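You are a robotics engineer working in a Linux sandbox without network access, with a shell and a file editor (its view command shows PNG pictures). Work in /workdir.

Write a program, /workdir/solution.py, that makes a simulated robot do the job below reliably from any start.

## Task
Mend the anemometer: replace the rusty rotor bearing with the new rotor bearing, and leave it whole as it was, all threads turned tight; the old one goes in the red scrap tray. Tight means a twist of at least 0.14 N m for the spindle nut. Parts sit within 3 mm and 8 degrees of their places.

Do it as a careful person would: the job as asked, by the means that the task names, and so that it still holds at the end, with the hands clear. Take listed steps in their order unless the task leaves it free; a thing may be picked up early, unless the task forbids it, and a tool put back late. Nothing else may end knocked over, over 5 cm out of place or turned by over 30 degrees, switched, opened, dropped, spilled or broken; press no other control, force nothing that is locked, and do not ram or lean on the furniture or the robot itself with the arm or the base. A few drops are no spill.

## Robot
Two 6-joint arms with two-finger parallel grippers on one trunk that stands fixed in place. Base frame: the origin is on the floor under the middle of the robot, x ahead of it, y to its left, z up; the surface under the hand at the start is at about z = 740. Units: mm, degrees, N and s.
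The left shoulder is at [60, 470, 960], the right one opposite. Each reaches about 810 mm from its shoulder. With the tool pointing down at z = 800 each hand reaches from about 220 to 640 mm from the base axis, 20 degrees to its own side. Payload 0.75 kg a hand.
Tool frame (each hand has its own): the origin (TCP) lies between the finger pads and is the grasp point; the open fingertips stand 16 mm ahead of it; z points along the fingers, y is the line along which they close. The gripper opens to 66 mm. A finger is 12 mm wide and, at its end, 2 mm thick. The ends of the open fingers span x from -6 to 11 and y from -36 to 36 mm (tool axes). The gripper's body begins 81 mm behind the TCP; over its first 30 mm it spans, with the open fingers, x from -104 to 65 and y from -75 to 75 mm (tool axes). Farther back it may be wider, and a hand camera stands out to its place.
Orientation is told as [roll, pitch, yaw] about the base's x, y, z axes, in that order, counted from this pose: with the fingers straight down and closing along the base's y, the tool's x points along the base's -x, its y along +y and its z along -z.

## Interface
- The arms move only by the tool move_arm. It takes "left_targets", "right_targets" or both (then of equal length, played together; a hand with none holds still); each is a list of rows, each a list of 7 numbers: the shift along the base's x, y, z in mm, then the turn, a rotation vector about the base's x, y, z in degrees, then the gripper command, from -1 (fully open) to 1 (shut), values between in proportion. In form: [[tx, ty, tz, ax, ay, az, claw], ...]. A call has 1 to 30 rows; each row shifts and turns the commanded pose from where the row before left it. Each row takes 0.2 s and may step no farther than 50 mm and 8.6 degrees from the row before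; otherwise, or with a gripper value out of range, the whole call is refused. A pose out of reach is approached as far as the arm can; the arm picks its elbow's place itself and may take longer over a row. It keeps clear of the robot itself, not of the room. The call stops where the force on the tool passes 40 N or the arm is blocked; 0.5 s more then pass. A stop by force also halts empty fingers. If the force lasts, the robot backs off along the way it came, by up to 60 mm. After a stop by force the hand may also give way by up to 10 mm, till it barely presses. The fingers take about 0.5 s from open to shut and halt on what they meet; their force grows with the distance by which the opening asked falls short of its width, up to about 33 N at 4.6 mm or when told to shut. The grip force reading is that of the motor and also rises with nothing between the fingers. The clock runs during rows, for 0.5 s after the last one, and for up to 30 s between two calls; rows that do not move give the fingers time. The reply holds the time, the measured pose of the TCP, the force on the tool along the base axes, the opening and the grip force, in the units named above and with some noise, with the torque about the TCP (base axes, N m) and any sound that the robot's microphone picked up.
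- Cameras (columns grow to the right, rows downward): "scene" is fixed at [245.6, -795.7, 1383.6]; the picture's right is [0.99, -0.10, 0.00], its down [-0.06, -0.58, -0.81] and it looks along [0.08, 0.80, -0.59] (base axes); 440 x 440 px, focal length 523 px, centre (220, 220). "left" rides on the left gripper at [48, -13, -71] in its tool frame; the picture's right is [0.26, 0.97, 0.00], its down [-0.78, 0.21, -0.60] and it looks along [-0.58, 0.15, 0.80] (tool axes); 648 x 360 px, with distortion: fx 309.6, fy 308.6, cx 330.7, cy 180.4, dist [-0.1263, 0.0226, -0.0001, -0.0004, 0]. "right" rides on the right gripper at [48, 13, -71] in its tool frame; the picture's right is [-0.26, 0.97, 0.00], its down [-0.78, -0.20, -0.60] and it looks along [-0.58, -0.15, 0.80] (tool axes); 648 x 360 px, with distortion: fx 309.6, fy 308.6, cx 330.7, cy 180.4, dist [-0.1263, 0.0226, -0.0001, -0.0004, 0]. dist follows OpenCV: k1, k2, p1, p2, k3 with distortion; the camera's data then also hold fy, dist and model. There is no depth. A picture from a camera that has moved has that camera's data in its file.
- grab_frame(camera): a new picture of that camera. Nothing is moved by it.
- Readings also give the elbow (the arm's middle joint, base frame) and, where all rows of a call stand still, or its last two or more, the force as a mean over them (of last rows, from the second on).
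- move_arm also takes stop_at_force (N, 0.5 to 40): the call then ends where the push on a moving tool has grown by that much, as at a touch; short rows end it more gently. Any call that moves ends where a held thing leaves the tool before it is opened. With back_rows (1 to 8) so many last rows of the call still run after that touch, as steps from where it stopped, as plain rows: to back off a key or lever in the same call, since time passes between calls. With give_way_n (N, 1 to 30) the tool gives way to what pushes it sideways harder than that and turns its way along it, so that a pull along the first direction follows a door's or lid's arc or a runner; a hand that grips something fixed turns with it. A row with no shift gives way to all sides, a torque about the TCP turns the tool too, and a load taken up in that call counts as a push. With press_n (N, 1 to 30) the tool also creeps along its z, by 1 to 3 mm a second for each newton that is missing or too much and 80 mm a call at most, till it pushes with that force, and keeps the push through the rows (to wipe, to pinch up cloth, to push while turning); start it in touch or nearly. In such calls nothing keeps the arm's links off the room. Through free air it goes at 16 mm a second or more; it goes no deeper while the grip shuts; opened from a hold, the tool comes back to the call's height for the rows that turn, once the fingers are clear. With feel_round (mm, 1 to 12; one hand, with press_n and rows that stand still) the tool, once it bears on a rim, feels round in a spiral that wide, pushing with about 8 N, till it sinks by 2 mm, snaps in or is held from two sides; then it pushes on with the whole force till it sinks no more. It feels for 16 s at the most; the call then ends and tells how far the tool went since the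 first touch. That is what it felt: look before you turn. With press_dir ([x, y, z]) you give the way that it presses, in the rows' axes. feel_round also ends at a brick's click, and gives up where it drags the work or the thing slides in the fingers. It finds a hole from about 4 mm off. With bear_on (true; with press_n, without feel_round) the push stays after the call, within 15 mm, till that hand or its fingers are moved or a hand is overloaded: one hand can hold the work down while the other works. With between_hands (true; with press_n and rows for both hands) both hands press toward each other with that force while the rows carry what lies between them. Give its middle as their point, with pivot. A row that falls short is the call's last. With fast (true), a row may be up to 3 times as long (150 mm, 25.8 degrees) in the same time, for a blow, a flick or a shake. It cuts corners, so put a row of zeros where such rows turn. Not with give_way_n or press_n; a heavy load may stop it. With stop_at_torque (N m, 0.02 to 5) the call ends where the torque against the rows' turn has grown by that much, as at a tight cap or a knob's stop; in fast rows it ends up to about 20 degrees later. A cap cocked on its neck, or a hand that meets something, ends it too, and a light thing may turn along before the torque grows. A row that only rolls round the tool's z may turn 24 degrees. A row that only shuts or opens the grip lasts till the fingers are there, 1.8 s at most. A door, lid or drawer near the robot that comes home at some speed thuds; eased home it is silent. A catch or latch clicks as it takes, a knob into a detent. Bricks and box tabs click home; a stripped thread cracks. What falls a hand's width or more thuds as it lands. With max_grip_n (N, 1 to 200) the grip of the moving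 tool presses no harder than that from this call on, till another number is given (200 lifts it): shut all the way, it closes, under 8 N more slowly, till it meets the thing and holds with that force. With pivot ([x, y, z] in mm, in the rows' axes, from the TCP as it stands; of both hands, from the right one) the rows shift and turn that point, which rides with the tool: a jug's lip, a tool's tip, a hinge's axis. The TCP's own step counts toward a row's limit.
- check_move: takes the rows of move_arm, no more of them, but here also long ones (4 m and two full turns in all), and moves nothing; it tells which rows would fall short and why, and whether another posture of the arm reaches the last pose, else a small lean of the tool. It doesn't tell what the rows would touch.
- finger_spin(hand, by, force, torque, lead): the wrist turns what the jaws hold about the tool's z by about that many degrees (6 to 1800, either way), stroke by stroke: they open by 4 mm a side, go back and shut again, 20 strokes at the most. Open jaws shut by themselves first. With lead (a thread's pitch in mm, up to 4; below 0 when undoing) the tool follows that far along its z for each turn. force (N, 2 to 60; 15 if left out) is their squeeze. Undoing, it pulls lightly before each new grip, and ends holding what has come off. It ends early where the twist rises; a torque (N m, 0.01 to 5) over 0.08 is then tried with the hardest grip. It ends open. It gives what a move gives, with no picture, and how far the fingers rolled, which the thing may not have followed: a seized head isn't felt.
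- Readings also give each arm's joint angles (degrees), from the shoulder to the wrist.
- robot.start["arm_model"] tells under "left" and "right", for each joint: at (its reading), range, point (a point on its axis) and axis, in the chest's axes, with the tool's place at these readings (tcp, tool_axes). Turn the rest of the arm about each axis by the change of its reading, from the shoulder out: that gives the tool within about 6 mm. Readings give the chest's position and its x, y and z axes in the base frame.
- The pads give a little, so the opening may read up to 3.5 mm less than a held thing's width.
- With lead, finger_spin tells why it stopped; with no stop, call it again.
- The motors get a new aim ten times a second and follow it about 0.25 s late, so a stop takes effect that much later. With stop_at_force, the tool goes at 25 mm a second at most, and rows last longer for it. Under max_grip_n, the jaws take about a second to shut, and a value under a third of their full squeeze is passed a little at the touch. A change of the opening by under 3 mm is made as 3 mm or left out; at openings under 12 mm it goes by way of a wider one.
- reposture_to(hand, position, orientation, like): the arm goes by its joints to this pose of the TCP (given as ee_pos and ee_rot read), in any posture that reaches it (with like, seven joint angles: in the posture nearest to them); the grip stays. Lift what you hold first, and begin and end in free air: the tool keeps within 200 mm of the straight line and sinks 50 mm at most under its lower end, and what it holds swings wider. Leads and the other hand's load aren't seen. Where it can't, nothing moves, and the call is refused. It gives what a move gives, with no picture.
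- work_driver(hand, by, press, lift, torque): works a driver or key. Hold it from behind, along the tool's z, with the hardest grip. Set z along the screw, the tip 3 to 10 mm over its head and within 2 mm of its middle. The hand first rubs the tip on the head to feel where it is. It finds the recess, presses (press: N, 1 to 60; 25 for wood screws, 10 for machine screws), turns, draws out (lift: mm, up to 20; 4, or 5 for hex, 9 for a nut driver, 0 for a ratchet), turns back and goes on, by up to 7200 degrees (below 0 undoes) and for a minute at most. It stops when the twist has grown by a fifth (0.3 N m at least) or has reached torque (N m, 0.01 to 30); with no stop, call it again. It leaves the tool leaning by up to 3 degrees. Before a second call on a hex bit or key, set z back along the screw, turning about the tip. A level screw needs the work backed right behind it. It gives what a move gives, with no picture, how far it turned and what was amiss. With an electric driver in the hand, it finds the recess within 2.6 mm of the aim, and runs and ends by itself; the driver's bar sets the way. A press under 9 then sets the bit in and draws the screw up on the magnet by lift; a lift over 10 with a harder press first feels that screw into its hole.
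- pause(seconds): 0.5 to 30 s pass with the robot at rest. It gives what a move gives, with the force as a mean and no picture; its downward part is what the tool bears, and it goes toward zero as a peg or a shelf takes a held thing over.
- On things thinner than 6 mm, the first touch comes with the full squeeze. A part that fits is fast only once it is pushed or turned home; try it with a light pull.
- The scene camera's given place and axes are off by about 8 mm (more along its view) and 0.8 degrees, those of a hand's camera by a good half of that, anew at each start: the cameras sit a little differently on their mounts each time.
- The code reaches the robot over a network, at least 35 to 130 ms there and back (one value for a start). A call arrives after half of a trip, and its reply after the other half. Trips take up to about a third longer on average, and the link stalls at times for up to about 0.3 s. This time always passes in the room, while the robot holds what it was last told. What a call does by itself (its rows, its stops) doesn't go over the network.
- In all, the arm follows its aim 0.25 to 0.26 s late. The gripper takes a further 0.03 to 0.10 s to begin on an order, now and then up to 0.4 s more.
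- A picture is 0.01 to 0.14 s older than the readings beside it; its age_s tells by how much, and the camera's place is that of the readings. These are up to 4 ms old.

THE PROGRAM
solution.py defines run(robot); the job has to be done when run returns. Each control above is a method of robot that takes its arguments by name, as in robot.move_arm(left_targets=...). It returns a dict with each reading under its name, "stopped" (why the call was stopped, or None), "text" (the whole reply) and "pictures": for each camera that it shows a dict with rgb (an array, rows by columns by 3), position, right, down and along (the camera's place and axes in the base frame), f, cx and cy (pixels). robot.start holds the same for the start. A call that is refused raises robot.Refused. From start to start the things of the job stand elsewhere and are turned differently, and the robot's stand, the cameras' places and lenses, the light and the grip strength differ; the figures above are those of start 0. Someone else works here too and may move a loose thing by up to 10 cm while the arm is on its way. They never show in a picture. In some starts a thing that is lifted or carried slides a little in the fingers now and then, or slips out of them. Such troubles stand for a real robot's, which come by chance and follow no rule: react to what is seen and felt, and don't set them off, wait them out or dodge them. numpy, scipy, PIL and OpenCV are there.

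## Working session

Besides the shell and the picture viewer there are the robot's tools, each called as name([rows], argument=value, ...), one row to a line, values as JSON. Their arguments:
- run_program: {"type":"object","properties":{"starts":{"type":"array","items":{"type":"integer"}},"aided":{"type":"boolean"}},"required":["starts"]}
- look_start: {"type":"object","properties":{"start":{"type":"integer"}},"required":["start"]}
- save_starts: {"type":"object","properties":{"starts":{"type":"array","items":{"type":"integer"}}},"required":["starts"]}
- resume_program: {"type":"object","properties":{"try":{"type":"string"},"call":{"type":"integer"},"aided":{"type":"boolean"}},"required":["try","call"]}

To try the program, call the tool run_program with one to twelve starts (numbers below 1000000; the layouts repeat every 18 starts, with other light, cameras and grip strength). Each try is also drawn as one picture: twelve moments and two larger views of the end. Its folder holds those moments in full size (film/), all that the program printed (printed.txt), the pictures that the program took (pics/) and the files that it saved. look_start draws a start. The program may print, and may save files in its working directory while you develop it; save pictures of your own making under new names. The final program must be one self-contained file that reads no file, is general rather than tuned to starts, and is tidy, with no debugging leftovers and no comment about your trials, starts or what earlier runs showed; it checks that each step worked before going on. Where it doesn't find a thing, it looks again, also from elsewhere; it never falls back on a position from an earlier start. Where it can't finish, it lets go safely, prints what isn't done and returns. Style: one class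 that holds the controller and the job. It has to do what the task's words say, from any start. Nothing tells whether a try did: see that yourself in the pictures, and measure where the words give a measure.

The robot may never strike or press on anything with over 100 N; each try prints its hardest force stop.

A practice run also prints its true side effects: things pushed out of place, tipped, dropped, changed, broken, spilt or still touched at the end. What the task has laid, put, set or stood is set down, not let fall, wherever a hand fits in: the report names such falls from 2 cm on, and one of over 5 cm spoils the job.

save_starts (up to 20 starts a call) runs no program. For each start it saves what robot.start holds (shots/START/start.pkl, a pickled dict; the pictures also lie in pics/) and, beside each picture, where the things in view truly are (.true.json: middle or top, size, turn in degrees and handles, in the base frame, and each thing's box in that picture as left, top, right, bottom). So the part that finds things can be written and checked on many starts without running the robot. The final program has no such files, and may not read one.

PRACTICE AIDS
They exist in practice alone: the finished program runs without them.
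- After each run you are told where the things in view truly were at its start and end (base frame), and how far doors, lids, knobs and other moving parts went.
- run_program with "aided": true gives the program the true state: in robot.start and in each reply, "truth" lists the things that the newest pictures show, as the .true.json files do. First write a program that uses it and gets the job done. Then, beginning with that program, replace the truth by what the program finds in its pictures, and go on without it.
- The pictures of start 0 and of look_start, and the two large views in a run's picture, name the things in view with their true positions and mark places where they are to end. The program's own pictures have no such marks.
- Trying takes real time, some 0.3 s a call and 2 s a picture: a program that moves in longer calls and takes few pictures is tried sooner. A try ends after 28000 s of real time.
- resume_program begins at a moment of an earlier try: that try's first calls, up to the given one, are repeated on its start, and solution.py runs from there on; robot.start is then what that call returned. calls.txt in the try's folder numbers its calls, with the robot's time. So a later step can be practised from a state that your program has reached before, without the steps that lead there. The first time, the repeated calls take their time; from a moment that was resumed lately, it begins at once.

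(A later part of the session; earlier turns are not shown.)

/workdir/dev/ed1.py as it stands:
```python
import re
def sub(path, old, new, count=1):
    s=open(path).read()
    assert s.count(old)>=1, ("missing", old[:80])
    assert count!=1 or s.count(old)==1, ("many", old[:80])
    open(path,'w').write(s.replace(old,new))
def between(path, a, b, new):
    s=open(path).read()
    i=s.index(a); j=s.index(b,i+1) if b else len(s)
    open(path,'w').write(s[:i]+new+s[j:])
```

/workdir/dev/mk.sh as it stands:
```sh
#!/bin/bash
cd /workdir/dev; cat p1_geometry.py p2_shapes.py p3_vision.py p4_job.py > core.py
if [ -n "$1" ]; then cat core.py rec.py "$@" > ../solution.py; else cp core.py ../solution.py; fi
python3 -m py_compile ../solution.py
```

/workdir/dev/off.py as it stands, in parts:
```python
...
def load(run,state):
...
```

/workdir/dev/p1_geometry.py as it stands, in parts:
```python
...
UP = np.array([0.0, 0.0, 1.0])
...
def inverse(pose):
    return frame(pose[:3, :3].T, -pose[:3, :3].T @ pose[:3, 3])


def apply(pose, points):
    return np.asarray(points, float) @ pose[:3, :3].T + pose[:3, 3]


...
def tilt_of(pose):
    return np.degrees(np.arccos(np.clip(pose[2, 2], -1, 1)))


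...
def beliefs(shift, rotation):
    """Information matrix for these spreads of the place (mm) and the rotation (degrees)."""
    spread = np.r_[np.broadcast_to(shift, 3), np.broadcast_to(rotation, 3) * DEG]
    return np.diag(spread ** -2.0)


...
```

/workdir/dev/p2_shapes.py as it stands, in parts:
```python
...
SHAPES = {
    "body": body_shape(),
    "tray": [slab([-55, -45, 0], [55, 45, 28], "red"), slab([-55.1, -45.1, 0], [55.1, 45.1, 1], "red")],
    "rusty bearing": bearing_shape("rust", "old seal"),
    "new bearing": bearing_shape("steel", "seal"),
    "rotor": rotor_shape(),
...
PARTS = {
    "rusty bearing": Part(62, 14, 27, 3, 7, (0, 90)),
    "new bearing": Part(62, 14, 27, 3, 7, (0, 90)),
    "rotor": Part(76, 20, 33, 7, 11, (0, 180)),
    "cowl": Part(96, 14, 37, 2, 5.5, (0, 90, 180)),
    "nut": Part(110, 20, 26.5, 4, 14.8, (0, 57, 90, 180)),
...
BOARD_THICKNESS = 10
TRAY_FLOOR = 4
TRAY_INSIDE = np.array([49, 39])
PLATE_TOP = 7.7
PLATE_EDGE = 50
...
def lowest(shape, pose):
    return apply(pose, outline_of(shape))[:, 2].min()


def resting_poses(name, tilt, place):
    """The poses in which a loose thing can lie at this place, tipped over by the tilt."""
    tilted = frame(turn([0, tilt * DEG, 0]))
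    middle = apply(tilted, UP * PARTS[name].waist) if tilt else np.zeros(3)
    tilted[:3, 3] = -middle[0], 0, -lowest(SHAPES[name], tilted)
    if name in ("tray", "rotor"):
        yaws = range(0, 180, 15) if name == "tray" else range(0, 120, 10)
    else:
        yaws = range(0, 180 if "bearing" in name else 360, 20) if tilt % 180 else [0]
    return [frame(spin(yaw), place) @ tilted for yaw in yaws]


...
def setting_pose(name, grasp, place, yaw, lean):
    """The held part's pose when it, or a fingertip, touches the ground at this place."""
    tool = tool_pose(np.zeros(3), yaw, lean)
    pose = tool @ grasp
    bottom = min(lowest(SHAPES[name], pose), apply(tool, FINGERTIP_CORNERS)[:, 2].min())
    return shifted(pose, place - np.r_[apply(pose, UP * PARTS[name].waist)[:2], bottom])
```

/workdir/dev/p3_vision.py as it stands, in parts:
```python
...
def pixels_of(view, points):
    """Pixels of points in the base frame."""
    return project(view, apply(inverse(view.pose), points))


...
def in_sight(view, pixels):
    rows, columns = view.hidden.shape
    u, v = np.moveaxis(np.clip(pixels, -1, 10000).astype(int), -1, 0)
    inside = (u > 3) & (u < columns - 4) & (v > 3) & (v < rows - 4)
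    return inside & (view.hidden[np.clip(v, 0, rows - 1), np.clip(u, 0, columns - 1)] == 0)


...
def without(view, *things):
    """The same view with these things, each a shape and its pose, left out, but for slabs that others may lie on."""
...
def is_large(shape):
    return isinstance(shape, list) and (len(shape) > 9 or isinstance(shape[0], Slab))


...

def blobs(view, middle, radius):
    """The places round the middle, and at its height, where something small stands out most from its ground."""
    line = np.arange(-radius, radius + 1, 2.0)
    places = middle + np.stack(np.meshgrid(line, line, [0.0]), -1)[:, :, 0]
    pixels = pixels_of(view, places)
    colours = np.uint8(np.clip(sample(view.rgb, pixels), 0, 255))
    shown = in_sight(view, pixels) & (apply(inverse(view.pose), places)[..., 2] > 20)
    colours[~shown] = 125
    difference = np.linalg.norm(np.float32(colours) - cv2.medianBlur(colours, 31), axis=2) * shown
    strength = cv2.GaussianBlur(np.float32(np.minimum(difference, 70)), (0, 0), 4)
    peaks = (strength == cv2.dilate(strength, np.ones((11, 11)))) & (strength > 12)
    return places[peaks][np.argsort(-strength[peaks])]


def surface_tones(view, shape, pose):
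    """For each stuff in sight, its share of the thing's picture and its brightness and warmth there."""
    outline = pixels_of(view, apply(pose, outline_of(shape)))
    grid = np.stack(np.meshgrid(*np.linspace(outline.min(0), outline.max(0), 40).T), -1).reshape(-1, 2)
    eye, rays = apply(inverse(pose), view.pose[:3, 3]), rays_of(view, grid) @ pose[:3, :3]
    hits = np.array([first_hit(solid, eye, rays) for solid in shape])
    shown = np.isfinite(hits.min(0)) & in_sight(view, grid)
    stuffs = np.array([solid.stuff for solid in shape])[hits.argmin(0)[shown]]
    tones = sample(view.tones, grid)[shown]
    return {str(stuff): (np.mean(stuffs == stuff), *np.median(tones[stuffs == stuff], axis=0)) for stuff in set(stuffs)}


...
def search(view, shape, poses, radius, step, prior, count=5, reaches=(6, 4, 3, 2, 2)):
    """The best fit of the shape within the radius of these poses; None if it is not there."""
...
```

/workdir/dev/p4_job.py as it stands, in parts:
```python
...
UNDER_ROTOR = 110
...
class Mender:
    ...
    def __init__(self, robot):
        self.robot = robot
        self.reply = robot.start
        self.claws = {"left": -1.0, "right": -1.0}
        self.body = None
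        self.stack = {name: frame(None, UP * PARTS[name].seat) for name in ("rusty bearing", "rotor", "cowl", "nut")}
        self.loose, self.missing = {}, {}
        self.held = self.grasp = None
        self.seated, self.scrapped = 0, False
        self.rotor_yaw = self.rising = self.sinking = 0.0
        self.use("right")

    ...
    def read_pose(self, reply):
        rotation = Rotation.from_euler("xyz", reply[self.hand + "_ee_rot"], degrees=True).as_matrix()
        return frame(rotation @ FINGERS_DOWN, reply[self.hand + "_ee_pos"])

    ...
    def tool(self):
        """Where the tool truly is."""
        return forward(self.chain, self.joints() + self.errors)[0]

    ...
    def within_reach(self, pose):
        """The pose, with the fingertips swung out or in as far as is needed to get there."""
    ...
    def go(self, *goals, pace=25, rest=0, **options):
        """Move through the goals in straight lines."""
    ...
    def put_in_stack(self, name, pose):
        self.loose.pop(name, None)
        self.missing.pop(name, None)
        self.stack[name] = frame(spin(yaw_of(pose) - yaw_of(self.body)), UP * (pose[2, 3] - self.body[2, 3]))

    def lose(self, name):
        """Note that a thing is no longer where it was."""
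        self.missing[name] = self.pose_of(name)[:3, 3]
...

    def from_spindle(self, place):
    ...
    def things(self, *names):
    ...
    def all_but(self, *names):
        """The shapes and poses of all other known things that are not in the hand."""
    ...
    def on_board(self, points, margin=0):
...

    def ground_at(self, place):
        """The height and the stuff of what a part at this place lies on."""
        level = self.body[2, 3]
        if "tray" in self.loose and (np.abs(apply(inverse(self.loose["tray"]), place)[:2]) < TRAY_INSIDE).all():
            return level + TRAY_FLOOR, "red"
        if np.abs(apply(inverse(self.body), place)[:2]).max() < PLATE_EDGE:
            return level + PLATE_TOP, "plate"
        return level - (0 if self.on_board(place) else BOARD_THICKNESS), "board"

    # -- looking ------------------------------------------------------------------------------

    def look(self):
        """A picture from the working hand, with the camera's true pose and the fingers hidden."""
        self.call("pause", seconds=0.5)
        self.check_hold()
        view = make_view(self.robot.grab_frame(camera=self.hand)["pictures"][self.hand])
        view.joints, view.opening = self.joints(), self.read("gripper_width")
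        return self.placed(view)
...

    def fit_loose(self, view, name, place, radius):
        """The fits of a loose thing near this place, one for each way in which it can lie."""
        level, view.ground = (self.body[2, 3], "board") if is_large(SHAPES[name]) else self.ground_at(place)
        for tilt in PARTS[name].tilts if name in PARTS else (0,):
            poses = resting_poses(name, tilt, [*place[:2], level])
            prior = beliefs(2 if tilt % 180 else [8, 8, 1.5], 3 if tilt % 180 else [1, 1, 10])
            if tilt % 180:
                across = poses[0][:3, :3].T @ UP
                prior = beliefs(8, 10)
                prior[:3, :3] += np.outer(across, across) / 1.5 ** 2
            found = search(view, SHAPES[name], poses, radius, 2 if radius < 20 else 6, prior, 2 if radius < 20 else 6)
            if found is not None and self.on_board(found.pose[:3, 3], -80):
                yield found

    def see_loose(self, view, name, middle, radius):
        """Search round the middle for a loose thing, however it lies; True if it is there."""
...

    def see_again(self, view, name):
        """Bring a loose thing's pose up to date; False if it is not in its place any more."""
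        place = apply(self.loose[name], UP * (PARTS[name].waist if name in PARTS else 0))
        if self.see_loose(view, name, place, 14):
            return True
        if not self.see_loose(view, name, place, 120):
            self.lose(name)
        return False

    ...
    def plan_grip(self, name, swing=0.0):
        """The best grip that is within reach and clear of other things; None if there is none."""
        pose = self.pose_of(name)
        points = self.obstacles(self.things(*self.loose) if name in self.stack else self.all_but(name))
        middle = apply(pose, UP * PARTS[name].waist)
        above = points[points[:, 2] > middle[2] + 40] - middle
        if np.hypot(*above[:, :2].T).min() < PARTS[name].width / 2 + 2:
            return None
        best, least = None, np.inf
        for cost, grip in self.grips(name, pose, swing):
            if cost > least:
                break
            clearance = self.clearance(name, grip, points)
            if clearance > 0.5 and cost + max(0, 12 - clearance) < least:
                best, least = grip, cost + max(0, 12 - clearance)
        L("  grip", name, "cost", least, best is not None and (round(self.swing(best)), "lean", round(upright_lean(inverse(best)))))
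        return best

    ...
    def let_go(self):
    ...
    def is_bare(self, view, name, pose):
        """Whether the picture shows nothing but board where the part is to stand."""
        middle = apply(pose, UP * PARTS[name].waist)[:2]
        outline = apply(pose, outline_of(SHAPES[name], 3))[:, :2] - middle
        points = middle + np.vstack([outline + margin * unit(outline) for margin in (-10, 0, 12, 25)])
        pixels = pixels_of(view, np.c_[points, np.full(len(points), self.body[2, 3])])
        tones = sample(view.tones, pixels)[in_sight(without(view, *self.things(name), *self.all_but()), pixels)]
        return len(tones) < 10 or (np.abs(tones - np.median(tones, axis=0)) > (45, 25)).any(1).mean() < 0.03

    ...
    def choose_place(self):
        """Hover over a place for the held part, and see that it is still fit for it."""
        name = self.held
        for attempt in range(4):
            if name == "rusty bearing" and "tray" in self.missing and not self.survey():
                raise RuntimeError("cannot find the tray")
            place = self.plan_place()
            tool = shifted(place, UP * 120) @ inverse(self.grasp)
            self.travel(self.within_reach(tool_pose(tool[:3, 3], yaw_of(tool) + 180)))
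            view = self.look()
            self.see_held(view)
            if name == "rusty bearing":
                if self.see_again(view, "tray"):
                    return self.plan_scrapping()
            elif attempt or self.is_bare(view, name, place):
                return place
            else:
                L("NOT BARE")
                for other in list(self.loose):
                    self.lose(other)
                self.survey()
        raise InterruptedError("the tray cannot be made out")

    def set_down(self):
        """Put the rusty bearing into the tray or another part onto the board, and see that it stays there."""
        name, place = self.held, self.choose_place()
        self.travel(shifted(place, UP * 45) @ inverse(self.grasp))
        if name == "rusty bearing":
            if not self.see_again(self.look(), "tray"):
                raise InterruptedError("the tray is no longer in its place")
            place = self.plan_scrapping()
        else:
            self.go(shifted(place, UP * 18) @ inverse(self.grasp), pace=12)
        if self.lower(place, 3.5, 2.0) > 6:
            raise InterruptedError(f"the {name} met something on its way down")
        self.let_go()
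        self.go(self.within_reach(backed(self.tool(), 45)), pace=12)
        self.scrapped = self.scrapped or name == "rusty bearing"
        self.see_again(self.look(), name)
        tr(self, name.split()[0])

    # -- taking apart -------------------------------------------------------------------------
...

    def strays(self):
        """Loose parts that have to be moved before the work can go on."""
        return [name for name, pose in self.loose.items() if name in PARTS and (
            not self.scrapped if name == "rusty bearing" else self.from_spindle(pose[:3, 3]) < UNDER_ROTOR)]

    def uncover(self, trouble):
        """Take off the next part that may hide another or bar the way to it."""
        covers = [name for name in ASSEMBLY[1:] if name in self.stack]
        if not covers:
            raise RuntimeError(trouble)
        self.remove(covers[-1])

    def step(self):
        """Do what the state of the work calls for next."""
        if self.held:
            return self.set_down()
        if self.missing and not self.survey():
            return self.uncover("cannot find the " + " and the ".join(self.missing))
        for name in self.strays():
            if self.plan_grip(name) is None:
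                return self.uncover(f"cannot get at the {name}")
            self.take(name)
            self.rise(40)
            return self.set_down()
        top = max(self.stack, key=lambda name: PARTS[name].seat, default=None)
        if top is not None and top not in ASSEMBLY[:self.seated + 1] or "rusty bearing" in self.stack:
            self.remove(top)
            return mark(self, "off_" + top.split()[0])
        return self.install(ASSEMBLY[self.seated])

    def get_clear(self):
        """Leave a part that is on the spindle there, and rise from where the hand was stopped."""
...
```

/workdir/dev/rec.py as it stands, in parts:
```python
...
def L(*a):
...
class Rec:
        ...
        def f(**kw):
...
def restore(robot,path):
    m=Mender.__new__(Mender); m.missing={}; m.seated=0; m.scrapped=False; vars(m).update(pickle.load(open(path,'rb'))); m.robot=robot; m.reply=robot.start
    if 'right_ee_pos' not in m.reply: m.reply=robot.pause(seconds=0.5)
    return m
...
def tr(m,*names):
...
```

```bash
cd /workdir/dev; cat > ed2.py <<'EOF'
from ed1 import *
P1,P2,P3,P4='p1_geometry.py','p2_shapes.py','p3_vision.py','p4_job.py'
between(P4,'            prior = beliefs(2 if tilt % 180','            found = search(view, SHAPES[name], poses, radius, 2 if','''            axes = np.kron(np.eye(2), poses[0][:3, :3])
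            prior = axes.T @ beliefs([8, 8, 1.5], [3, 3, 10] if tilt % 180 else [1, 1, 10]) @ axes
''')
EOF
python3 ed2.py; ./mk.sh e7.py
cat > t24.py <<'EOF'
from off import *
import glob,os
NAMES={'spindle nut':'nut','rain cowl':'cowl','cup rotor':'rotor','new rotor bearing':'new bearing','rusty rotor bearing':'rusty bearing','scrap tray':'tray'}
out=[]
core.L=lambda *a: out.append(' '.join(map(str,a)))
for run in sys.argv[1:]:
    m,views=load(run,run+'/state_ready')
    tray=m.loose.get('tray'); stack0=dict(m.stack)
    for v in views[8:]:
        h=v.tool[2,3]-m.body[2,3]
        if h<120 or not v.truth: continue
        T={NAMES[t['name']]:t for t in v.truth if t['name'] in NAMES}
        bt=[t for t in v.truth if t['name']=='anemometer body']
        if bt: shift=m.body[:3,3]-np.r_[bt[0]['centre'][:2],750]
        m.held=None; m.stack={n:p for n,p in stack0.items() if n in T and np.linalg.norm(np.array(T[n]['centre'][:2])-m.body[:2,3])<25 and T[n]['centre'][2]>800}
        for n,t in T.items():
            if n in('tray','rotor') or t['centre'][2]>775: continue
            c=np.array(t['centre'])+shift
            if not in_sight(v,pixels_of(v,c[None]))[0] or np.linalg.norm((c-v.tool[:3,3])[:2])>280: continue
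            m.loose={'tray':tray}; t0=time.time(); del out[:]
            mid=np.r_[(v.tool[:3,3]-40*v.tool[:3,0])[:2],m.body[2,3]+12]
            b=blobs(without(v,*m.all_but(n)),mid,280); d=np.linalg.norm((b-c)[:,:2],axis=1)
            ok=m.see_loose(v,n,mid,280)
            e=apply(m.loose[n],UP*PARTS[n].height/2)-c if ok else None
            print(run,v.i,n,'tilt',t['tilt'],'h %.0f'%h,'blob rank',d.argmin(),'of',len(d),'d %.0f'%d.min(),'err',e,'%.1fs'%(time.time()-t0),out[-1].split(' ',4)[-1][:150])
EOF
python3 t24.py 036_start1 036_start5 036_start0 | cut -c1-230
```

```text
036_start1 40 new bearing tilt 0 h 213 blob rank 7 of 22 d 5 err [ 2.57 -1.56 -0.36] 0.9s bearing 10 | 0.90 1.00 [-111.32 -139.3    -0.53] tilt 0
036_start1 118 new bearing tilt 0 h 217 blob rank 6 of 15 d 5 err [ 2.47 -1.42 -0.17] 0.7s bearing 10 | 0.93 1.00 [-111.43 -139.15   -0.34] tilt 0
036_start1 118 nut tilt 180 h 217 blob rank 1 of 15 d 7 err [ 0.21 -0.78 -0.31] 0.6s 10 | 0.93 1.00 [-104.61  -20.76   -4.09] tilt 0 | 0.68 1.00 [-93.58 -23.83   4.36] tilt 56 | 0.99 1.00 [-102.43  -18.83   19.34] tilt 179
036_start5 40 new bearing tilt 0 h 215 blob rank 3 of 18 d 14 err [ 0.31  0.4  -0.43] 0.5s bearing 10 | 0.82 1.00 [  64.62 -105.03   -0.19] tilt 0
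036_start5 45 new bearing tilt 0 h 168 blob rank 6 of 26 d 3 err [ 0.67  0.63 -0.36] 0.8s bearing 10 | 0.86 0.94 [  64.98 -104.77   -0.12] tilt 0
036_start5 112 new bearing tilt 0 h 184 blob rank 7 of 23 d 1 err [ 0.51  0.43 -0.74] 0.8s bearing 10 | 0.90 0.91 [  64.81 -104.99   -0.5 ] tilt 0
036_start5 112 nut tilt 180 h 184 blob rank 4 of 23 d 37 err None 2.8s 10
036_start5 115 new bearing tilt 0 h 217 blob rank 10 of 27 d 9 err None 1.0s bearing 10
036_start5 115 nut tilt 180 h 217 blob rank 5 of 27 d 12 err [ 0.12  0.02 -0.53] 1.6s 10 | 0.82 0.65 [ 13.2  -71.38  -0.64] tilt 0 | 0.85 0.45 [ 24.61 -61.64   5.93] tilt 56 | 0.92 0.68 [ 15.48 -70.19  19.57] tilt 179
036_start5 121 new bearing tilt 0 h 203 blob rank 5 of 21 d 7 err [ 0.76 -0.08 -0.41] 0.7s bearing 10 | 0.88 1.00 [  65.06 -105.51   -0.17] tilt 0
036_start5 121 nut tilt 180 h 203 blob rank 6 of 21 d 18 err None 2.7s 10
036_start5 124 new bearing tilt 0 h 219 blob rank 6 of 19 d 11 err [-0.14  0.28 -0.07] 0.7s bearing 10 | 0.89 0.69 [  64.18 -105.16    0.16] tilt 0
036_start5 127 new bearing tilt 0 h 219 blob rank 3 of 13 d 14 err [ 0.42  0.3  -0.61] 0.4s bearing 10 | 0.84 1.00 [  64.72 -105.14   -0.38] tilt 0
036_start5 130 new bearing tilt 0 h 215 blob rank 6 of 26 d 8 err [ 0.93  0.35 -0.87] 0.7s bearing 10 | 0.98 1.00 [  65.23 -105.12   -0.64] tilt 0
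036_start5 136 new bearing tilt 0 h 206 blob rank 5 of 21 d 9 err [ 0.93  0.08 -0.64] 0.7s bearing 10 | 0.87 1.00 [  65.21 -105.34   -0.4 ] tilt 0
036_start5 136 nut tilt 180 h 206 blob rank 9 of 21 d 18 err None 2.9s 10
036_start5 139 new bearing tilt 0 h 220 blob rank 5 of 17 d 12 err [0.17 0.25 0.08] 0.7s bearing 10 | 0.89 0.64 [  64.49 -105.2     0.31] tilt 0
036_start5 142 new bearing tilt 0 h 214 blob rank 3 of 13 d 15 err [ 0.22  0.15 -0.48] 0.5s bearing 10 | 0.83 1.00 [  64.52 -105.28   -0.24] tilt 0
036_start5 145 new bearing tilt 0 h 217 blob rank 6 of 27 d 8 err [ 0.74 -0.24 -0.94] 0.8s bearing 10 | 0.95 1.00 [  65.03 -105.72   -0.71] tilt 0
036_start5 151 new bearing tilt 0 h 206 blob rank 5 of 21 d 7 err [ 0.55  0.09 -0.53] 0.6s bearing 10 | 0.91 0.99 [  64.83 -105.33   -0.3 ] tilt 0
036_start5 151 nut tilt 180 h 206 blob rank 6 of 21 d 20 err None 2.9s 10
036_start5 154 new bearing tilt 0 h 220 blob rank 7 of 19 d 11 err [0.26 0.43 0.05] 0.8s bearing 10 | 0.88 0.62 [  64.58 -105.02    0.28] tilt 0
036_start5 154 nut tilt 180 h 220 blob rank 4 of 19 d 11 err [ 0.23  0.23 -0.49] 2.9s 10 | 0.82 0.58 [ 11.74 -71.61  -0.28] tilt 0 | 0.59 0.63 [ 25.48 -75.05  13.48] tilt 87 | 0.88 0.60 [ 15.59 -69.85  19.6 ] tilt 179
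036_start5 159 new bearing tilt 0 h 182 blob rank 6 of 26 d 2 err [ 1.14  0.49 -0.55] 0.7s bearing 10 | 0.88 0.95 [  65.45 -104.92   -0.31] tilt 0
036_start5 159 nut tilt 180 h 182 blob rank 3 of 26 d 36 err None 2.9s 10
036_start5 165 new bearing tilt 0 h 207 blob rank 6 of 21 d 6 err [ 0.74  0.35 -0.52] 0.7s bearing 10 | 0.86 1.00 [  65.03 -105.06   -0.29] tilt 0
036_start5 165 nut tilt 180 h 207 blob rank 11 of 21 d 20 err None 2.9s 10
036_start5 168 new bearing tilt 0 h 217 blob rank 7 of 20 d 13 err [-0.14  0.58  0.18] 1.0s bearing 10 | 0.93 0.53 [  64.18 -104.87    0.41] tilt 0
036_start5 171 new bearing tilt 0 h 217 blob rank 3 of 14 d 14 err [ 0.16  0.44 -0.37] 1.0s bearing 10 | 0.78 1.00 [  64.45 -104.99   -0.14] tilt 0 | 0.76 0.44 [-236.89 -248.84    3.36] tilt 90
036_start5 174 new bearing tilt 0 h 219 blob rank 6 of 29 d 8 err [ 0.94  0.   -0.75] 0.7s bearing 10 | 0.96 1.00 [  65.22 -105.47   -0.52] tilt 1
036_start5 180 new bearing tilt 0 h 207 blob rank 5 of 20 d 7 err [ 0.79  0.37 -0.51] 0.6s bearing 10 | 0.90 1.00 [  65.08 -105.05   -0.28] tilt 0
036_start5 180 nut tilt 180 h 207 blob rank 12 of 20 d 18 err None 2.7s 10
036_start5 183 new bearing tilt 0 h 219 blob rank 6 of 20 d 10 err [0.34 0.45 0.06] 1.0s bearing 10 | 0.86 0.60 [  64.65 -105.      0.3 ] tilt 0
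036_start5 189 new bearing tilt 0 h 204 blob rank 6 of 19 d 8 err [ 0.95 -0.   -0.39] 0.7s bearing 10 | 0.90 1.00 [  65.26 -105.43   -0.16] tilt 0
036_start5 189 nut tilt 180 h 204 blob rank 9 of 19 d 18 err None 2.6s 10
036_start5 192 new bearing tilt 0 h 220 blob rank 7 of 20 d 12 err [-0.09  0.24  0.04] 1.0s bearing 10 | 0.86 0.61 [  64.21 -105.22    0.28] tilt 0
036_start5 195 new bearing tilt 0 h 218 blob rank 3 of 14 d 13 err [ 0.27  0.62 -0.45] 1.0s bearing 10 | 0.80 1.00 [  64.57 -104.81   -0.22] tilt 0
036_start5 198 new bearing tilt 0 h 216 blob rank 9 of 31 d 8 err [ 0.92 -0.13 -0.68] 1.0s bearing 10 | 0.97 1.00 [  65.2  -105.62   -0.44] tilt 1
036_start5 204 new bearing tilt 0 h 208 blob rank 6 of 18 d 8 err [ 0.75  0.13 -0.53] 0.7s bearing 10 | 0.83 1.00 [  65.03 -105.29   -0.3 ] tilt 0
036_start5 204 nut tilt 180 h 208 blob rank 11 of 18 d 17 err None 2.7s 10
036_start5 207 new bearing tilt 0 h 217 blob rank 6 of 19 d 10 err [ 0.34  0.4  -0.25] 0.7s bearing 10 | 0.90 0.72 [  64.65 -105.04   -0.01] tilt 0
036_start5 210 new bearing tilt 0 h 220 blob rank 3 of 14 d 14 err [-0.03  0.55 -0.45] 0.4s bearing 10 | 0.81 1.00 [  64.28 -104.87   -0.22] tilt 0
036_start5 213 new bearing tilt 0 h 214 blob rank 7 of 29 d 8 err [ 0.81 -0.28 -0.75] 0.8s bearing 10 | 0.98 1.00 [  65.1  -105.78   -0.51] tilt 1
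036_start5 218 new bearing tilt 0 h 183 blob rank 9 of 24 d 2 err [ 0.44  0.63 -0.41] 1.0s bearing 10 | 0.87 0.91 [  64.74 -104.76   -0.18] tilt 0
036_start5 218 nut tilt 180 h 183 blob rank 5 of 24 d 36 err None 2.7s 10
036_start5 224 new bearing tilt 0 h 208 blob rank 6 of 19 d 8 err [ 0.6   0.07 -0.47] 0.7s bearing 10 | 0.85 1.00 [  64.88 -105.36   -0.23] tilt 0
036_start5 224 nut tilt 180 h 208 blob rank 9 of 19 d 18 err None 2.7s 10
036_start5 227 new bearing tilt 0 h 218 blob rank 7 of 21 d 12 err [ 0.16  0.12 -0.32] 0.8s bearing 10 | 0.85 0.71 [  64.45 -105.32   -0.09] tilt 0
036_start5 230 new bearing tilt 0 h 219 blob rank 3 of 14 d 15 err [ 0.37 -0.02 -0.43] 0.4s bearing 10 | 0.81 1.00 [  64.67 -105.45   -0.19] tilt 0
036_start5 233 new bearing tilt 0 h 218 blob rank 9 of 26 d 8 err [ 0.97 -0.25 -0.65] 1.0s bearing 10 | 0.99 1.00 [  65.26 -105.74   -0.41] tilt 1
036_start5 239 new bearing tilt 0 h 206 blob rank 7 of 20 d 6 err [ 0.79 -0.04 -0.64] 0.8s bearing 10 | 0.84 1.00 [  65.06 -105.46   -0.41] tilt 0
036_start5 239 nut tilt 180 h 206 blob rank 14 of 20 d 19 err None 2.9s 10
036_start5 242 new bearing tilt 0 h 221 blob rank 7 of 20 d 10 err [0.23 0.58 0.06] 0.9s bearing 10 | 0.87 0.62 [  64.55 -104.87    0.29] tilt 0
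036_start5 245 new bearing tilt 0 h 218 blob rank 3 of 14 d 15 err [ 0.51  0.16 -0.31] 0.5s bearing 10 | 0.82 1.00 [  64.8  -105.28   -0.08] tilt 0
036_start5 248 new bearing tilt 0 h 215 blob rank 7 of 25 d 7 err [ 0.87 -0.04 -0.77] 0.9s bearing 10 | 0.95 1.00 [  65.17 -105.52   -0.53] tilt 0
036_start5 254 new bearing tilt 0 h 204 blob rank 6 of 18 d 8 err [ 0.87 -0.14 -0.36] 0.7s bearing 10 | 0.85 1.00 [  65.14 -105.55   -0.13] tilt 0
036_start5 254 nut tilt 180 h 204 blob rank 11 of 18 d 17 err None 2.8s 10
036_start5 257 new bearing tilt 0 h 218 blob rank 6 of 19 d 12 err [ 0.56  0.27 -0.22] 0.7s bearing 10 | 0.85 0.69 [  64.87 -105.18    0.01] tilt 0
036_start5 260 new bearing tilt 0 h 219 blob rank 3 of 14 d 14 err [ 0.36  0.5  -0.26] 1.0s bearing 10 | 0.80 1.00 [  64.67 -104.95   -0.03] tilt 0
036_start5 263 new bearing tilt 0 h 216 blob rank 7 of 31 d 8 err [ 0.82  0.29 -0.8 ] 0.8s bearing 10 | 0.95 1.00 [  65.1  -105.18   -0.56] tilt 1
036_start5 269 new bearing tilt 0 h 207 blob rank 6 of 20 d 8 err [ 0.76  0.02 -0.58] 0.7s bearing 10 | 0.87 1.00 [  65.05 -105.41   -0.34] tilt 0
036_start5 269 nut tilt 180 h 207 blob rank 9 of 20 d 18 err None 2.8s 10
036_start5 272 new bearing tilt 0 h 218 blob rank 7 of 21 d 9 err [ 0.09  0.45 -0.46] 0.8s bearing 10 | 0.87 0.74 [  64.38 -104.97   -0.23] tilt 0 | 0.57 0.74 [  63.57 -105.06   14.06] tilt 98
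036_start5 275 new bearing tilt 0 h 218 blob rank 3 of 15 d 14 err [ 0.03  0.52 -0.35] 0.5s bearing 10 | 0.83 1.00 [  64.33 -104.9    -0.12] tilt 0
036_start5 278 new bearing tilt 0 h 218 blob rank 8 of 29 d 8 err [ 0.82  0.09 -0.79] 1.0s bearing 10 | 0.97 1.00 [  65.11 -105.4    -0.56] tilt 1
036_start5 283 new bearing tilt 0 h 182 blob rank 9 of 24 d 2 err [ 0.72  0.49 -0.44] 1.1s bearing 10 | 0.84 0.92 [  65.02 -104.9    -0.2 ] tilt 0
036_start5 283 nut tilt 180 h 182 blob rank 3 of 24 d 36 err None 2.9s 10
036_start5 289 new bearing tilt 0 h 202 blob rank 6 of 21 d 7 err [ 0.53  0.03 -0.6 ] 0.7s bearing 10 | 0.90 0.98 [  64.79 -105.4    -0.36] tilt 0
036_start5 289 nut tilt 180 h 202 blob rank 7 of 21 d 18 err None 2.9s 10
036_start5 292 new bearing tilt 0 h 218 blob rank 8 of 21 d 12 err [0.17 0.07 0.15] 1.1s bearing 10 | 0.89 0.52 [  64.49 -105.37    0.38] tilt 0
036_start5 292 nut tilt 180 h 218 blob rank 5 of 21 d 10 err None 2.8s 10
036_start5 295 new bearing tilt 0 h 219 blob rank 3 of 14 d 15 err [-0.25  0.52 -0.38] 0.5s bearing 10 | 0.82 1.00 [  64.05 -104.92   -0.14] tilt 0
036_start5 298 new bearing tilt 0 h 217 blob rank 10 of 32 d 8 err None 1.0s bearing 10
036_start5 304 new bearing tilt 0 h 207 blob rank 6 of 19 d 7 err [ 0.59  0.07 -0.75] 0.8s bearing 10 | 0.88 1.00 [  64.88 -105.35   -0.51] tilt 0
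036_start5 304 nut tilt 180 h 207 blob rank 9 of 19 d 18 err None 2.9s 10
036_start5 307 new bearing tilt 0 h 216 blob rank 7 of 21 d 13 err [0.04 0.44 0.08] 1.0s bearing 10 | 0.88 0.57 [  64.37 -105.      0.32] tilt 0 | 0.63 1.00 [-39.4   -2.46  14.29] tilt 105
036_start5 310 new bearing tilt 0 h 221 blob rank 3 of 14 d 14 err [ 0.14  0.05 -0.49] 0.5s bearing 10 | 0.82 1.00 [  64.45 -105.37   -0.26] tilt 0
036_start5 313 new bearing tilt 0 h 216 blob rank 6 of 26 d 8 err [ 0.5  -0.34 -0.74] 0.7s bearing 10 | 0.95 1.00 [  64.79 -105.82   -0.5 ] tilt 1
036_start5 319 new bearing tilt 0 h 206 blob rank 7 of 21 d 8 err [ 0.29  0.08 -0.59] 0.8s bearing 10 | 0.91 1.00 [  64.59 -105.34   -0.36] tilt 0
036_start5 319 nut tilt 180 h 206 blob rank 10 of 21 d 18 err None 2.9s 10
036_start5 322 new bearing tilt 0 h 219 blob rank 7 of 22 d 13 err [0.39 0.45 0.11] 1.1s bearing 10 | 0.87 0.56 [  64.71 -104.99    0.35] tilt 0
036_start5 325 new bearing tilt 0 h 220 blob rank 3 of 13 d 14 err [ 0.25  0.29 -0.56] 1.1s bearing 10 | 0.78 1.00 [  64.55 -105.14   -0.32] tilt 0 | 0.84 0.46 [-236.88 -248.04    3.36] tilt 90
036_start5 328 new bearing tilt 0 h 211 blob rank 5 of 24 d 8 err [ 0.9  -0.34 -0.83] 0.7s bearing 10 | 0.96 1.00 [  65.18 -105.83   -0.59] tilt 1
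036_start5 334 new bearing tilt 0 h 205 blob rank 6 of 19 d 6 err [ 0.83  0.08 -0.6 ] 0.8s bearing 10 | 0.88 1.00 [  65.12 -105.34   -0.36] tilt 0
036_start5 334 nut tilt 180 h 205 blob rank 11 of 19 d 17 err None 3.0s 10
036_start5 337 new bearing tilt 0 h 221 blob rank 6 of 19 d 10 err [0.16 0.39 0.02] 0.7s bearing 10 | 0.87 0.63 [  64.49 -105.06    0.26] tilt 0
036_start5 340 new bearing tilt 0 h 218 blob rank 3 of 14 d 13 err [ 0.35  0.33 -0.46] 0.4s bearing 10 | 0.81 1.00 [  64.65 -105.11   -0.23] tilt 0
036_start5 343 new bearing tilt 0 h 219 blob rank 10 of 28 d 8 err None 1.0s bearing 10
036_start5 348 new bearing tilt 0 h 184 blob rank 8 of 24 d 2 err [ 0.7   0.67 -0.33] 0.9s bearing 10 | 0.90 0.94 [  65.   -104.71   -0.1 ] tilt 0
036_start5 348 nut tilt 180 h 184 blob rank 2 of 24 d 35 err None 2.8s 10
036_start5 354 new bearing tilt 0 h 209 blob rank 8 of 20 d 6 err [ 0.53  0.24 -0.23] 0.9s bearing 10 | 0.88 1.00 [  64.81 -105.19    0.01] tilt 0
036_start5 354 nut tilt 180 h 209 blob rank 14 of 20 d 19 err None 2.7s 10
036_start5 357 new bearing tilt 0 h 221 blob rank 7 of 22 d 13 err [0.03 0.22 0.17] 1.0s bearing 10 | 0.84 0.54 [  64.33 -105.22    0.4 ] tilt 0
036_start5 360 new bearing tilt 0 h 217 blob rank 3 of 13 d 14 err [ 0.33  0.53 -0.45] 0.4s bearing 10 | 0.83 1.00 [  64.63 -104.91   -0.21] tilt 0
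036_start5 363 new bearing tilt 0 h 215 blob rank 6 of 25 d 9 err [ 1.15  0.04 -0.75] 0.7s bearing 10 | 0.97 1.00 [  65.44 -105.45   -0.51] tilt 1
036_start5 369 new bearing tilt 0 h 203 blob rank 6 of 20 d 7 err [ 0.68 -0.01 -0.54] 0.7s bearing 10 | 0.88 1.00 [  64.97 -105.43   -0.3 ] tilt 0
036_start5 369 nut tilt 180 h 203 blob rank 12 of 20 d 18 err None 2.8s 10
036_start5 372 new bearing tilt 0 h 223 blob rank 7 of 21 d 12 err [0.26 0.4  0.03] 0.8s bearing 10 | 0.89 0.63 [  64.59 -105.04    0.27] tilt 0
036_start5 375 new bearing tilt 0 h 217 blob rank 3 of 14 d 14 err [ 0.2   0.69 -0.36] 0.4s bearing 10 | 0.83 1.00 [  64.5  -104.73   -0.12] tilt 0
036_start5 378 new bearing tilt 0 h 212 blob rank 7 of 25 d 7 err [ 0.7  -0.01 -0.84] 0.8s bearing 10 | 0.96 1.00 [  64.98 -105.48   -0.6 ] tilt 1
036_start5 384 new bearing tilt 0 h 205 blob rank 7 of 21 d 8 err [ 0.7   0.23 -0.57] 0.8s bearing 10 | 0.90 1.00 [  64.99 -105.2    -0.34] tilt 0
036_start5 384 nut tilt 180 h 205 blob rank 11 of 21 d 18 err None 2.8s 10
036_start5 387 new bearing tilt 0 h 221 blob rank 7 of 21 d 11 err [-0.21  0.05 -0.18] 0.8s bearing 10 | 0.87 0.67 [  64.09 -105.4     0.05] tilt 0
036_start5 390 new bearing tilt 0 h 217 blob rank 3 of 13 d 16 err [ 0.    0.17 -0.51] 0.4s bearing 10 | 0.81 1.00 [  64.3  -105.27   -0.28] tilt 0
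036_start5 393 new bearing tilt 0 h 216 blob rank 8 of 29 d 8 err [ 0.8  -0.16 -0.83] 0.9s bearing 10 | 0.98 1.00 [  65.1  -105.64   -0.6 ] tilt 1
036_start5 399 new bearing tilt 0 h 207 blob rank 6 of 19 d 6 err [ 0.61  0.08 -0.52] 0.7s bearing 10 | 0.89 1.00 [  64.9  -105.34   -0.28] tilt 0
036_start5 399 nut tilt 180 h 207 blob rank 9 of 19 d 17 err None 2.8s 10
036_start5 402 new bearing tilt 0 h 220 blob rank 7 of 21 d 11 err [ 0.    0.34 -0.08] 0.8s bearing 10 | 0.89 0.67 [  64.32 -105.11    0.15] tilt 0
036_start5 405 new bearing tilt 0 h 216 blob rank 3 of 13 d 14 err [-0.08  0.39 -0.48] 1.0s bearing 10 | 0.79 1.00 [  64.22 -105.05   -0.24] tilt 0
036_start5 408 new bearing tilt 0 h 219 blob rank 8 of 27 d 7 err [ 1.13  0.19 -0.78] 0.9s bearing 10 | 0.97 1.00 [  65.42 -105.3    -0.54] tilt 1
036_start0 40 new bearing tilt 0 h 213 blob rank 4 of 19 d 9 err [-1.16  0.21  0.1 ] 0.5s bearing 10 | 0.84 1.00 [ -22.83 -130.05   -0.08] tilt 0 | 0.69 1.00 [ -11.62 -131.56   14.05] tilt 81
036_start0 100 new bearing tilt 0 h 142 blob rank 15 of 19 d 22 err None 1.0s bearing 10
036_start0 102 new bearing tilt 0 h 143 blob rank 14 of 19 d 22 err None 1.0s bearing 10
036_start0 106 new bearing tilt 0 h 148 blob rank 14 of 19 d 22 err None 1.0s bearing 10
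036_start0 156 new bearing tilt 0 h 161 blob rank 10 of 20 d 12 err None 1.0s bearing 10
036_start0 156 nut tilt 0 h 161 blob rank 0 of 20 d 5 err [-3.14 -2.31  0.27] 0.3s 10 | 0.96 1.00 [  58.26 -139.73   -0.06] tilt 0 | 0.75 1.00 [  65.61 -136.11    8.11] tilt 47
036_start0 287 nut tilt 0 h 123 blob rank 7 of 32 d 11 err [-2.75 -1.51  0.15] 2.9s 10 | 0.88 0.53 [  57.64 -140.     -0.17] tilt 1
036_start0 311 nut tilt 0 h 166 blob rank 0 of 24 d 3 err [-2.31 -0.76  0.83] 0.3s 10 | 0.99 0.73 [  58.15 -139.15    0.5 ] tilt 0
036_start0 488 nut tilt 0 h 138 blob rank 5 of 27 d 10 err [-2.25 -1.29  0.11] 2.9s 10 | 0.87 0.49 [  58.15 -139.72   -0.22] tilt 0
```

```bash
cd /workdir/dev; cat > ed2.py <<'EOF'
from ed1 import *
P1,P2,P3,P4='p1_geometry.py','p2_shapes.py','p3_vision.py','p4_job.py'
between(P3,'def blobs(','def surface_tones(','')
between(P4,'    def fit_loose(','    def see_again(','''    def fit_loose(self, view, name, place, radius, ground):
        """The fits of a loose thing round this place on this ground, for each way in which it may lie."""
        level, view.ground = ground
        for tilt in PARTS[name].tilts if name in self.tumbled else (0,):
            poses = resting_poses(name, tilt, [*place[:2], level], 20 if radius < 20 else 30)
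            axes = np.kron(np.eye(2), poses[0][:3, :3])
            prior = axes.T @ beliefs([8, 8, 1.5], [3, 3, 10] if tilt % 180 else [1, 1, 10]) @ axes
            step = 2 if radius < 20 else 6 if is_large(SHAPES[name]) else 3
            found = search(view, SHAPES[name], poses, radius, step, prior, 3 if radius < 20 else 6)
            if found is not None and self.on_board(found.pose[:3, 3], -30):
                found.merit -= 0.02 * abs(lowest(SHAPES[name], found.pose) - lowest(SHAPES[name], poses[0]))
                found.middle = middle_of(name, found.pose)
                yield found

    def see_loose(self, view, name, middle, radius):
        """Search round the middle for a loose thing; True if it is there."""
        view = without(view, *self.things(self.held), *self.all_but(name))
        if radius > 20:
            fits = list(self.fit_loose(view, name, middle, radius, (self.body[2, 3], "board")))
            for _, pose in self.things("body", "tray" in self.loose and "tray") if name in self.tumbled else ():
                fits += self.fit_loose(view, name, pose[:3, 3], 40, self.ground_at(pose[:3, 3]))
            L("  wide", name, radius, *["| %.2f %.2f %s tilt %.0f" % (f.merit, f.shown, apply(inverse(self.body), f.middle), tilt_of(f.pose)) for f in fits])
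            if not fits:
                return False
            middle = max(fits, key=lambda found: found.merit).middle
        fits = list(self.fit_loose(view, name, middle, 14, self.ground_at(middle, name)))
        L("  loose", name, *["| %.2f %.2f %s tilt %.0f" % (f.merit, f.shown, apply(inverse(self.body), f.middle), tilt_of(f.pose)) for f in fits])
        if fits:
            self.loose[name] = max(fits, key=lambda found: found.merit).pose
            self.missing.pop(name, None)
        return bool(fits)

''')
sub(P4,'place = apply(self.loose[name], UP * (PARTS[name].waist if name in PARTS else 0))','place = middle_of(name, self.loose[name])')
sub(P4,'middle = apply(pose, UP * PARTS[name].waist)\n        above','middle = middle_of(name, pose)\n        above')
sub(P4,'middle = apply(pose, UP * PARTS[name].waist)[:2]','middle = middle_of(name, pose)[:2]')
sub(P2,'np.r_[apply(pose, UP * PARTS[name].waist)[:2], bottom]','np.r_[middle_of(name, pose)[:2], bottom]')
sub(P2,'def resting_poses(name, tilt, place):','''def middle_of(name, pose):
    return apply(pose, UP * (PARTS[name].waist if name in PARTS else 0))


def resting_poses(name, tilt, place, step):''')
sub(P2,'''    middle = apply(tilted, UP * PARTS[name].waist) if tilt else np.zeros(3)
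    tilted[:3, 3] = -middle[0], 0, -lowest(SHAPES[name], tilted)
''','''    tilted[:3, 3] = -middle_of(name, tilted)[0], 0, -lowest(SHAPES[name], tilted) if name in PARTS else 0
''')
sub(P2,'else 360, 20) if','else 360, step) if')
between(P4,'    def ground_at(','    # -- looking ---','''    def ground_at(self, place, name=None):
        """The height and the stuff of what a thing at this place lies on."""
        level = self.body[2, 3]
        if name in ("tray", "rotor"):
            return level, "board"
        if "tray" in self.loose and (np.abs(apply(inverse(self.loose["tray"]), place)[:2]) < TRAY_INSIDE).all():
            return level + TRAY_FLOOR, "red"
        if np.abs(apply(inverse(self.body), place)[:2]).max() < PLATE_EDGE:
            return level + PLATE_TOP, "plate"
        return level - (0 if self.on_board(place) else BOARD_THICKNESS), "board"

''')
sub(P4,'self.loose, self.missing = {}, {}','self.loose, self.missing, self.tumbled = {}, {}, set()')
sub(P4,'''        self.loose.pop(name, None)
        self.stack.pop(name, None)
        if name == self.held:
''','''        self.loose.pop(name, None)
        self.stack.pop(name, None)
        if name in PARTS:
            self.tumbled.add(name)
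        if name == self.held:
''')
sub(P4,'''                for other in list(self.loose):
                    self.lose(other)
''','''                self.missing = {other: self.loose.pop(other)[:3, 3] for other in list(self.loose)}
''')
sub(P4,'''        self.let_go()
        self.go(self.within_reach(backed''','''        self.let_go()
        if tilt_of(self.loose[name]) < 6:
            self.tumbled.discard(name)
        else:
            self.tumbled.add(name)
        self.go(self.within_reach(backed''')
sub('rec.py','m.missing={};','m.missing={}; m.tumbled=set();')
sub('off.py','m.missing={};','m.missing={}; m.tumbled=set();')
sub('t24.py',"""            b=blobs(without(v,*m.all_but(n)),mid,280); d=np.linalg.norm((b-c)[:,:2],axis=1)
""","""            m.tumbled={n} if n!='new bearing' or v.i%2 else set()
""")
sub('t24.py',"""'blob rank',d.argmin(),'of',len(d),'d %.0f'%d.min(),""","")
sub('t24.py',"for v in views[8:]:","for v in views[8:22] if run.endswith('5') else views[8:]:")
sub('t24.py',"out[-1].split(' ',4)[-1][:150]","*[' '.join(x.split()[0]+'/'+x.split()[-1] for x in o.split('|')[1:])+' ;' for o in out]")
EOF
python3 ed2.py; ./mk.sh e7.py; python3 t24.py 036_start1 036_start5 036_start0 | cut -c1-200
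```

```text
036_start1 40 new bearing tilt 0 h 213 err [ 2.56 -1.55 -0.34] 0.5s 0.89/0 ; 0.90/0 ;
036_start1 118 new bearing tilt 0 h 217 err [ 2.47 -1.42 -0.17] 0.4s 0.92/0 ; 0.92/0 ;
036_start1 118 nut tilt 180 h 217 err [ 0.23 -0.77 -0.33] 14.8s 0.85/0 0.66/55 0.98/179 ; 0.85/0 0.66/56 0.98/179 ;
036_start5 40 new bearing tilt 0 h 215 err [ 0.43  0.41 -0.53] 0.6s 0.82/0 ; 0.82/0 ;
036_start5 45 new bearing tilt 0 h 168 err [ 0.67  0.63 -0.35] 3.1s 0.85/0 ; 0.85/0 ;
036_start5 112 new bearing tilt 0 h 184 err [ 0.51  0.42 -0.74] 0.6s 0.89/0 ; 0.89/0 ;
036_start5 112 nut tilt 180 h 184 err None 14.6s  ;
036_start5 115 new bearing tilt 0 h 217 err [ 0.39  0.14 -0.12] 3.8s 0.86/0 ; 0.85/0 ;
036_start5 115 nut tilt 180 h 217 err [-2.39 -1.33 -0.8 ] 16.1s 0.77/0 0.88/179 ; 0.77/0 0.54/53 ;
036_start5 121 new bearing tilt 0 h 203 err [ 0.76 -0.08 -0.4 ] 3.3s 0.87/0 ; 0.87/0 ;
036_start5 121 nut tilt 180 h 203 err None 12.5s  ;
036_start5 124 new bearing tilt 0 h 219 err [-0.13  0.28 -0.09] 0.5s 0.87/0 ; 0.87/0 ;
036_start5 127 new bearing tilt 0 h 219 err [ 0.53  0.31 -0.71] 3.2s 0.81/0 0.69/91 ; 0.81/0 0.69/91 ;
036_start5 130 new bearing tilt 0 h 215 err [ 0.93  0.36 -0.88] 0.6s 0.96/0 ; 0.96/0 ;
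036_start5 136 new bearing tilt 0 h 206 err [ 0.93  0.07 -0.65] 0.5s 0.86/0 ; 0.86/0 ;
036_start5 136 nut tilt 180 h 206 err None 13.1s  ;
036_start0 40 new bearing tilt 0 h 213 err [-1.17  0.2   0.11] 0.6s 0.84/0 ; 0.84/0 ;
036_start0 100 new bearing tilt 0 h 142 err None 0.5s  ;
036_start0 102 new bearing tilt 0 h 143 err None 0.5s  ;
036_start0 106 new bearing tilt 0 h 148 err None 0.5s  ;
036_start0 156 new bearing tilt 0 h 161 err None 0.5s  ;
036_start0 156 nut tilt 0 h 161 err [-3.15 -2.31  0.28] 13.0s 0.95/0 0.68/49 0.59/82 ; 0.95/0 0.69/46 0.57/82 ;
036_start0 287 nut tilt 0 h 123 err [-2.72 -1.55  0.1 ] 13.1s 0.73/1 ; 0.73/1 0.54/51 ;
036_start0 311 nut tilt 0 h 166 err [-2.31 -0.76  0.84] 14.0s 0.98/0 0.57/52 ; 0.98/0 0.58/52 ;
036_start0 488 nut tilt 0 h 138 err [-2.27 -1.28  0.13] 15.0s 0.68/0 ; 0.68/0 ;
```

```bash
cd /workdir/dev; cat > ed2.py <<'EOF'
from ed1 import *
P1,P2,P3,P4='p1_geometry.py','p2_shapes.py','p3_vision.py','p4_job.py'
between(P4,'    def fit_loose(','    def see_again(','''    def fit_loose(self, view, name, place, radius, ground):
        """The fits of a loose thing round this place on this ground, for the ways in which it may lie."""
        level, view.ground = ground
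        shape, near, fits = SHAPES[name], radius < 20, []
        for tilt in sorted(PARTS[name].tilts, key=lambda tilt: tilt % 180) if name in self.tumbled else (0,):
            poses = resting_poses(name, tilt, [*place[:2], level], 20 if near else 30)
            axes = np.kron(np.eye(2), poses[0][:3, :3])
            prior = axes.T @ beliefs([8, 8, 1.5], [3, 3, 10] if tilt % 180 else [1, 1, 10]) @ axes
            found = search(view, shape, poses, radius, 2 if near else 6 if is_large(shape) else 3, prior, 6)
            if found is not None and self.on_board(found.pose[:3, 3], -30):
                found.merit -= 0.02 * abs(lowest(shape, found.pose) - lowest(shape, poses[0]))
                fits.append(found)
                if found.merit > 0.75 and not near:
                    break
        L("  loose", name, radius, ground[1], *["| %.2f %.2f %s tilt %.0f" % (f.merit, f.shown, apply(inverse(self.body), middle_of(name, f.pose)), tilt_of(f.pose)) for f in fits])
        return fits

    def see_loose(self, view, name, middle, radius):
        """Search round the middle for a loose thing; True if it is there."""
        view, fits = without(view, *self.things(self.held), *self.all_but(name)), []
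        if radius > 20:
            fits = self.fit_loose(view, name, middle, radius, (self.body[2, 3], "board"))
            if name in self.tumbled and name != "rotor":
                for _, pose in self.things("body", "tray" in self.loose and "tray"):
                    fits += self.fit_loose(view, name, pose[:3, 3], 40, self.ground_at(pose[:3, 3]))
            if not fits:
                return False
            middle = middle_of(name, max(fits, key=lambda found: found.merit).pose)
        fits += self.fit_loose(view, name, middle, 14, self.ground_at(middle, name))
        if fits:
            self.loose[name] = max(fits, key=lambda found: found.merit).pose
            self.missing.pop(name, None)
        return bool(fits)

''')
between(P4,'    def strays(','    def uncover(','''    def is_astray(self, name):
        """Whether a loose part has to be moved before the work can go on."""
        if name == "rusty bearing":
            return not self.scrapped
        return tilt_of(self.loose[name]) > 25 or self.from_spindle(self.loose[name][:3, 3]) < UNDER_ROTOR

''')
sub(P4,'''        for name in self.strays():
            if self.plan_grip''','''        if "rotor" in self.loose and tilt_of(self.loose["rotor"]) > 90:
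            raise RuntimeError("the rotor lies upside down")
        for name in filter(self.is_astray, PARTS.keys() & self.loose.keys()):
            if self.plan_grip''')
sub(P4,'filter(self.is_astray, PARTS.keys() & self.loose.keys())','[name for name in PARTS if name in self.loose and self.is_astray(name)]')
EOF
python3 ed2.py
cat > f1.py <<'EOF'
def mark(m,tag): L('KEEP',tag,len(m.robot.log)-1)
def steps(m,done,n=12):
    upset=True
    for _ in range(n):
        try:
            if upset: m.get_clear()
            upset=False
            if done(): L('DONE'); return True
            L('STEP #%d'%(len(m.robot.log)-1)); m.step()
        except InterruptedError as e:
            L('SETBACK',e); upset=True; tr(m,'nut','cowl','rotor')
def settled(m): return not m.held and not m.missing and not any(m.is_astray(n) for n in m.loose if n in PARTS)
def job(robot):
    m=restore(robot,'/workdir/runs/036_start%d/state_ready.pkl'%START)
    m.claws[m.hand]=1.0; m.aim=m.read_pose(m.reply)
    m.stack.pop('nut'); m.missing['nut']=m.tool()[:3,3]; m.tumbled.add('nut')
    steps(m,lambda:settled(m))
EOF
echo "START=1" > k.py; ./mk.sh f1.py k.py; sed -n 100,105p ../runs/036_start1/calls.txt | cut -c1-150
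```

```text
100 169.1 s move_arm
101 170.2 s pause
102 170.3 s grab_frame
103 173.8 s move_arm
104 173.9 s grab_frame
105 175.3 s move_arm
```

resume_program(try="036_start1", call=103, aided=true)

```text
start 1: the program ran to its end; ended at 255 s after 48 calls; force stops 0; side effects: none; picture: runs/037_start1/film.png
truly, at the start (base frame, mm): new rotor bearing middle [289.0, -200.0, 757.0], turned -101.0 degrees; cup rotor middle [397.0, -79.0, 836.0], turned -90.0 degrees; rain cowl middle [400.0, -60.0, 853.0], turned -90.0 degrees; spindle nut middle [400.0, -60.0, 870.0], turned -90.0 degrees; rusty rotor bearing middle [400.0, -60.0, 819.0], turned -90.0 degrees; red scrap tray inside top [440.0, -320.0, 754.0], turned -90.0 degrees; anemometer body middle [400.0, -60.0, 811.0], turned -90.0 degrees; anemometer kit board middle [370.0, -60.0, 749.0], turned -90.0 degrees; scrap tray middle [440.0, -320.0, 764.0], turned -90.0 degrees; anemometer leaflet middle [666.0, -52.0, 873.0], turned -85.0 degrees
truly, at the end (base frame, mm): new rotor bearing middle [289.0, -200.0, 757.0], turned -101.0 degrees; cup rotor middle [405.0, -78.0, 836.0], turned -66.0 degrees; rain cowl middle [400.0, -60.0, 853.0], turned -41.0 degrees; spindle nut middle [304.0, -60.0, 760.0], turned 86.0 degrees; rusty rotor bearing middle [401.0, -59.0, 819.0], turned -90.0 degrees; red scrap tray inside top [440.0, -320.0, 754.0], turned -90.0 degrees; anemometer body middle [400.0, -59.0, 811.0], turned -90.0 degrees; anemometer kit board middle [370.0, -60.0, 749.0], turned -90.0 degrees; scrap tray middle [440.0, -320.0, 764.0], turned -90.0 degrees; orange t-shirt middle [583.0, 463.0, 784.0], its own corners (two of the hem, then the upper outer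 ends) [[574.0, 557.0, 744.0], [602.0, 453.0, 742.0], [454.0, 544.0, 752.0], [642.0, 532.0, 741.0]], the middle of its top edge [550.0, 353.0, 744.0], 12% lying open
```

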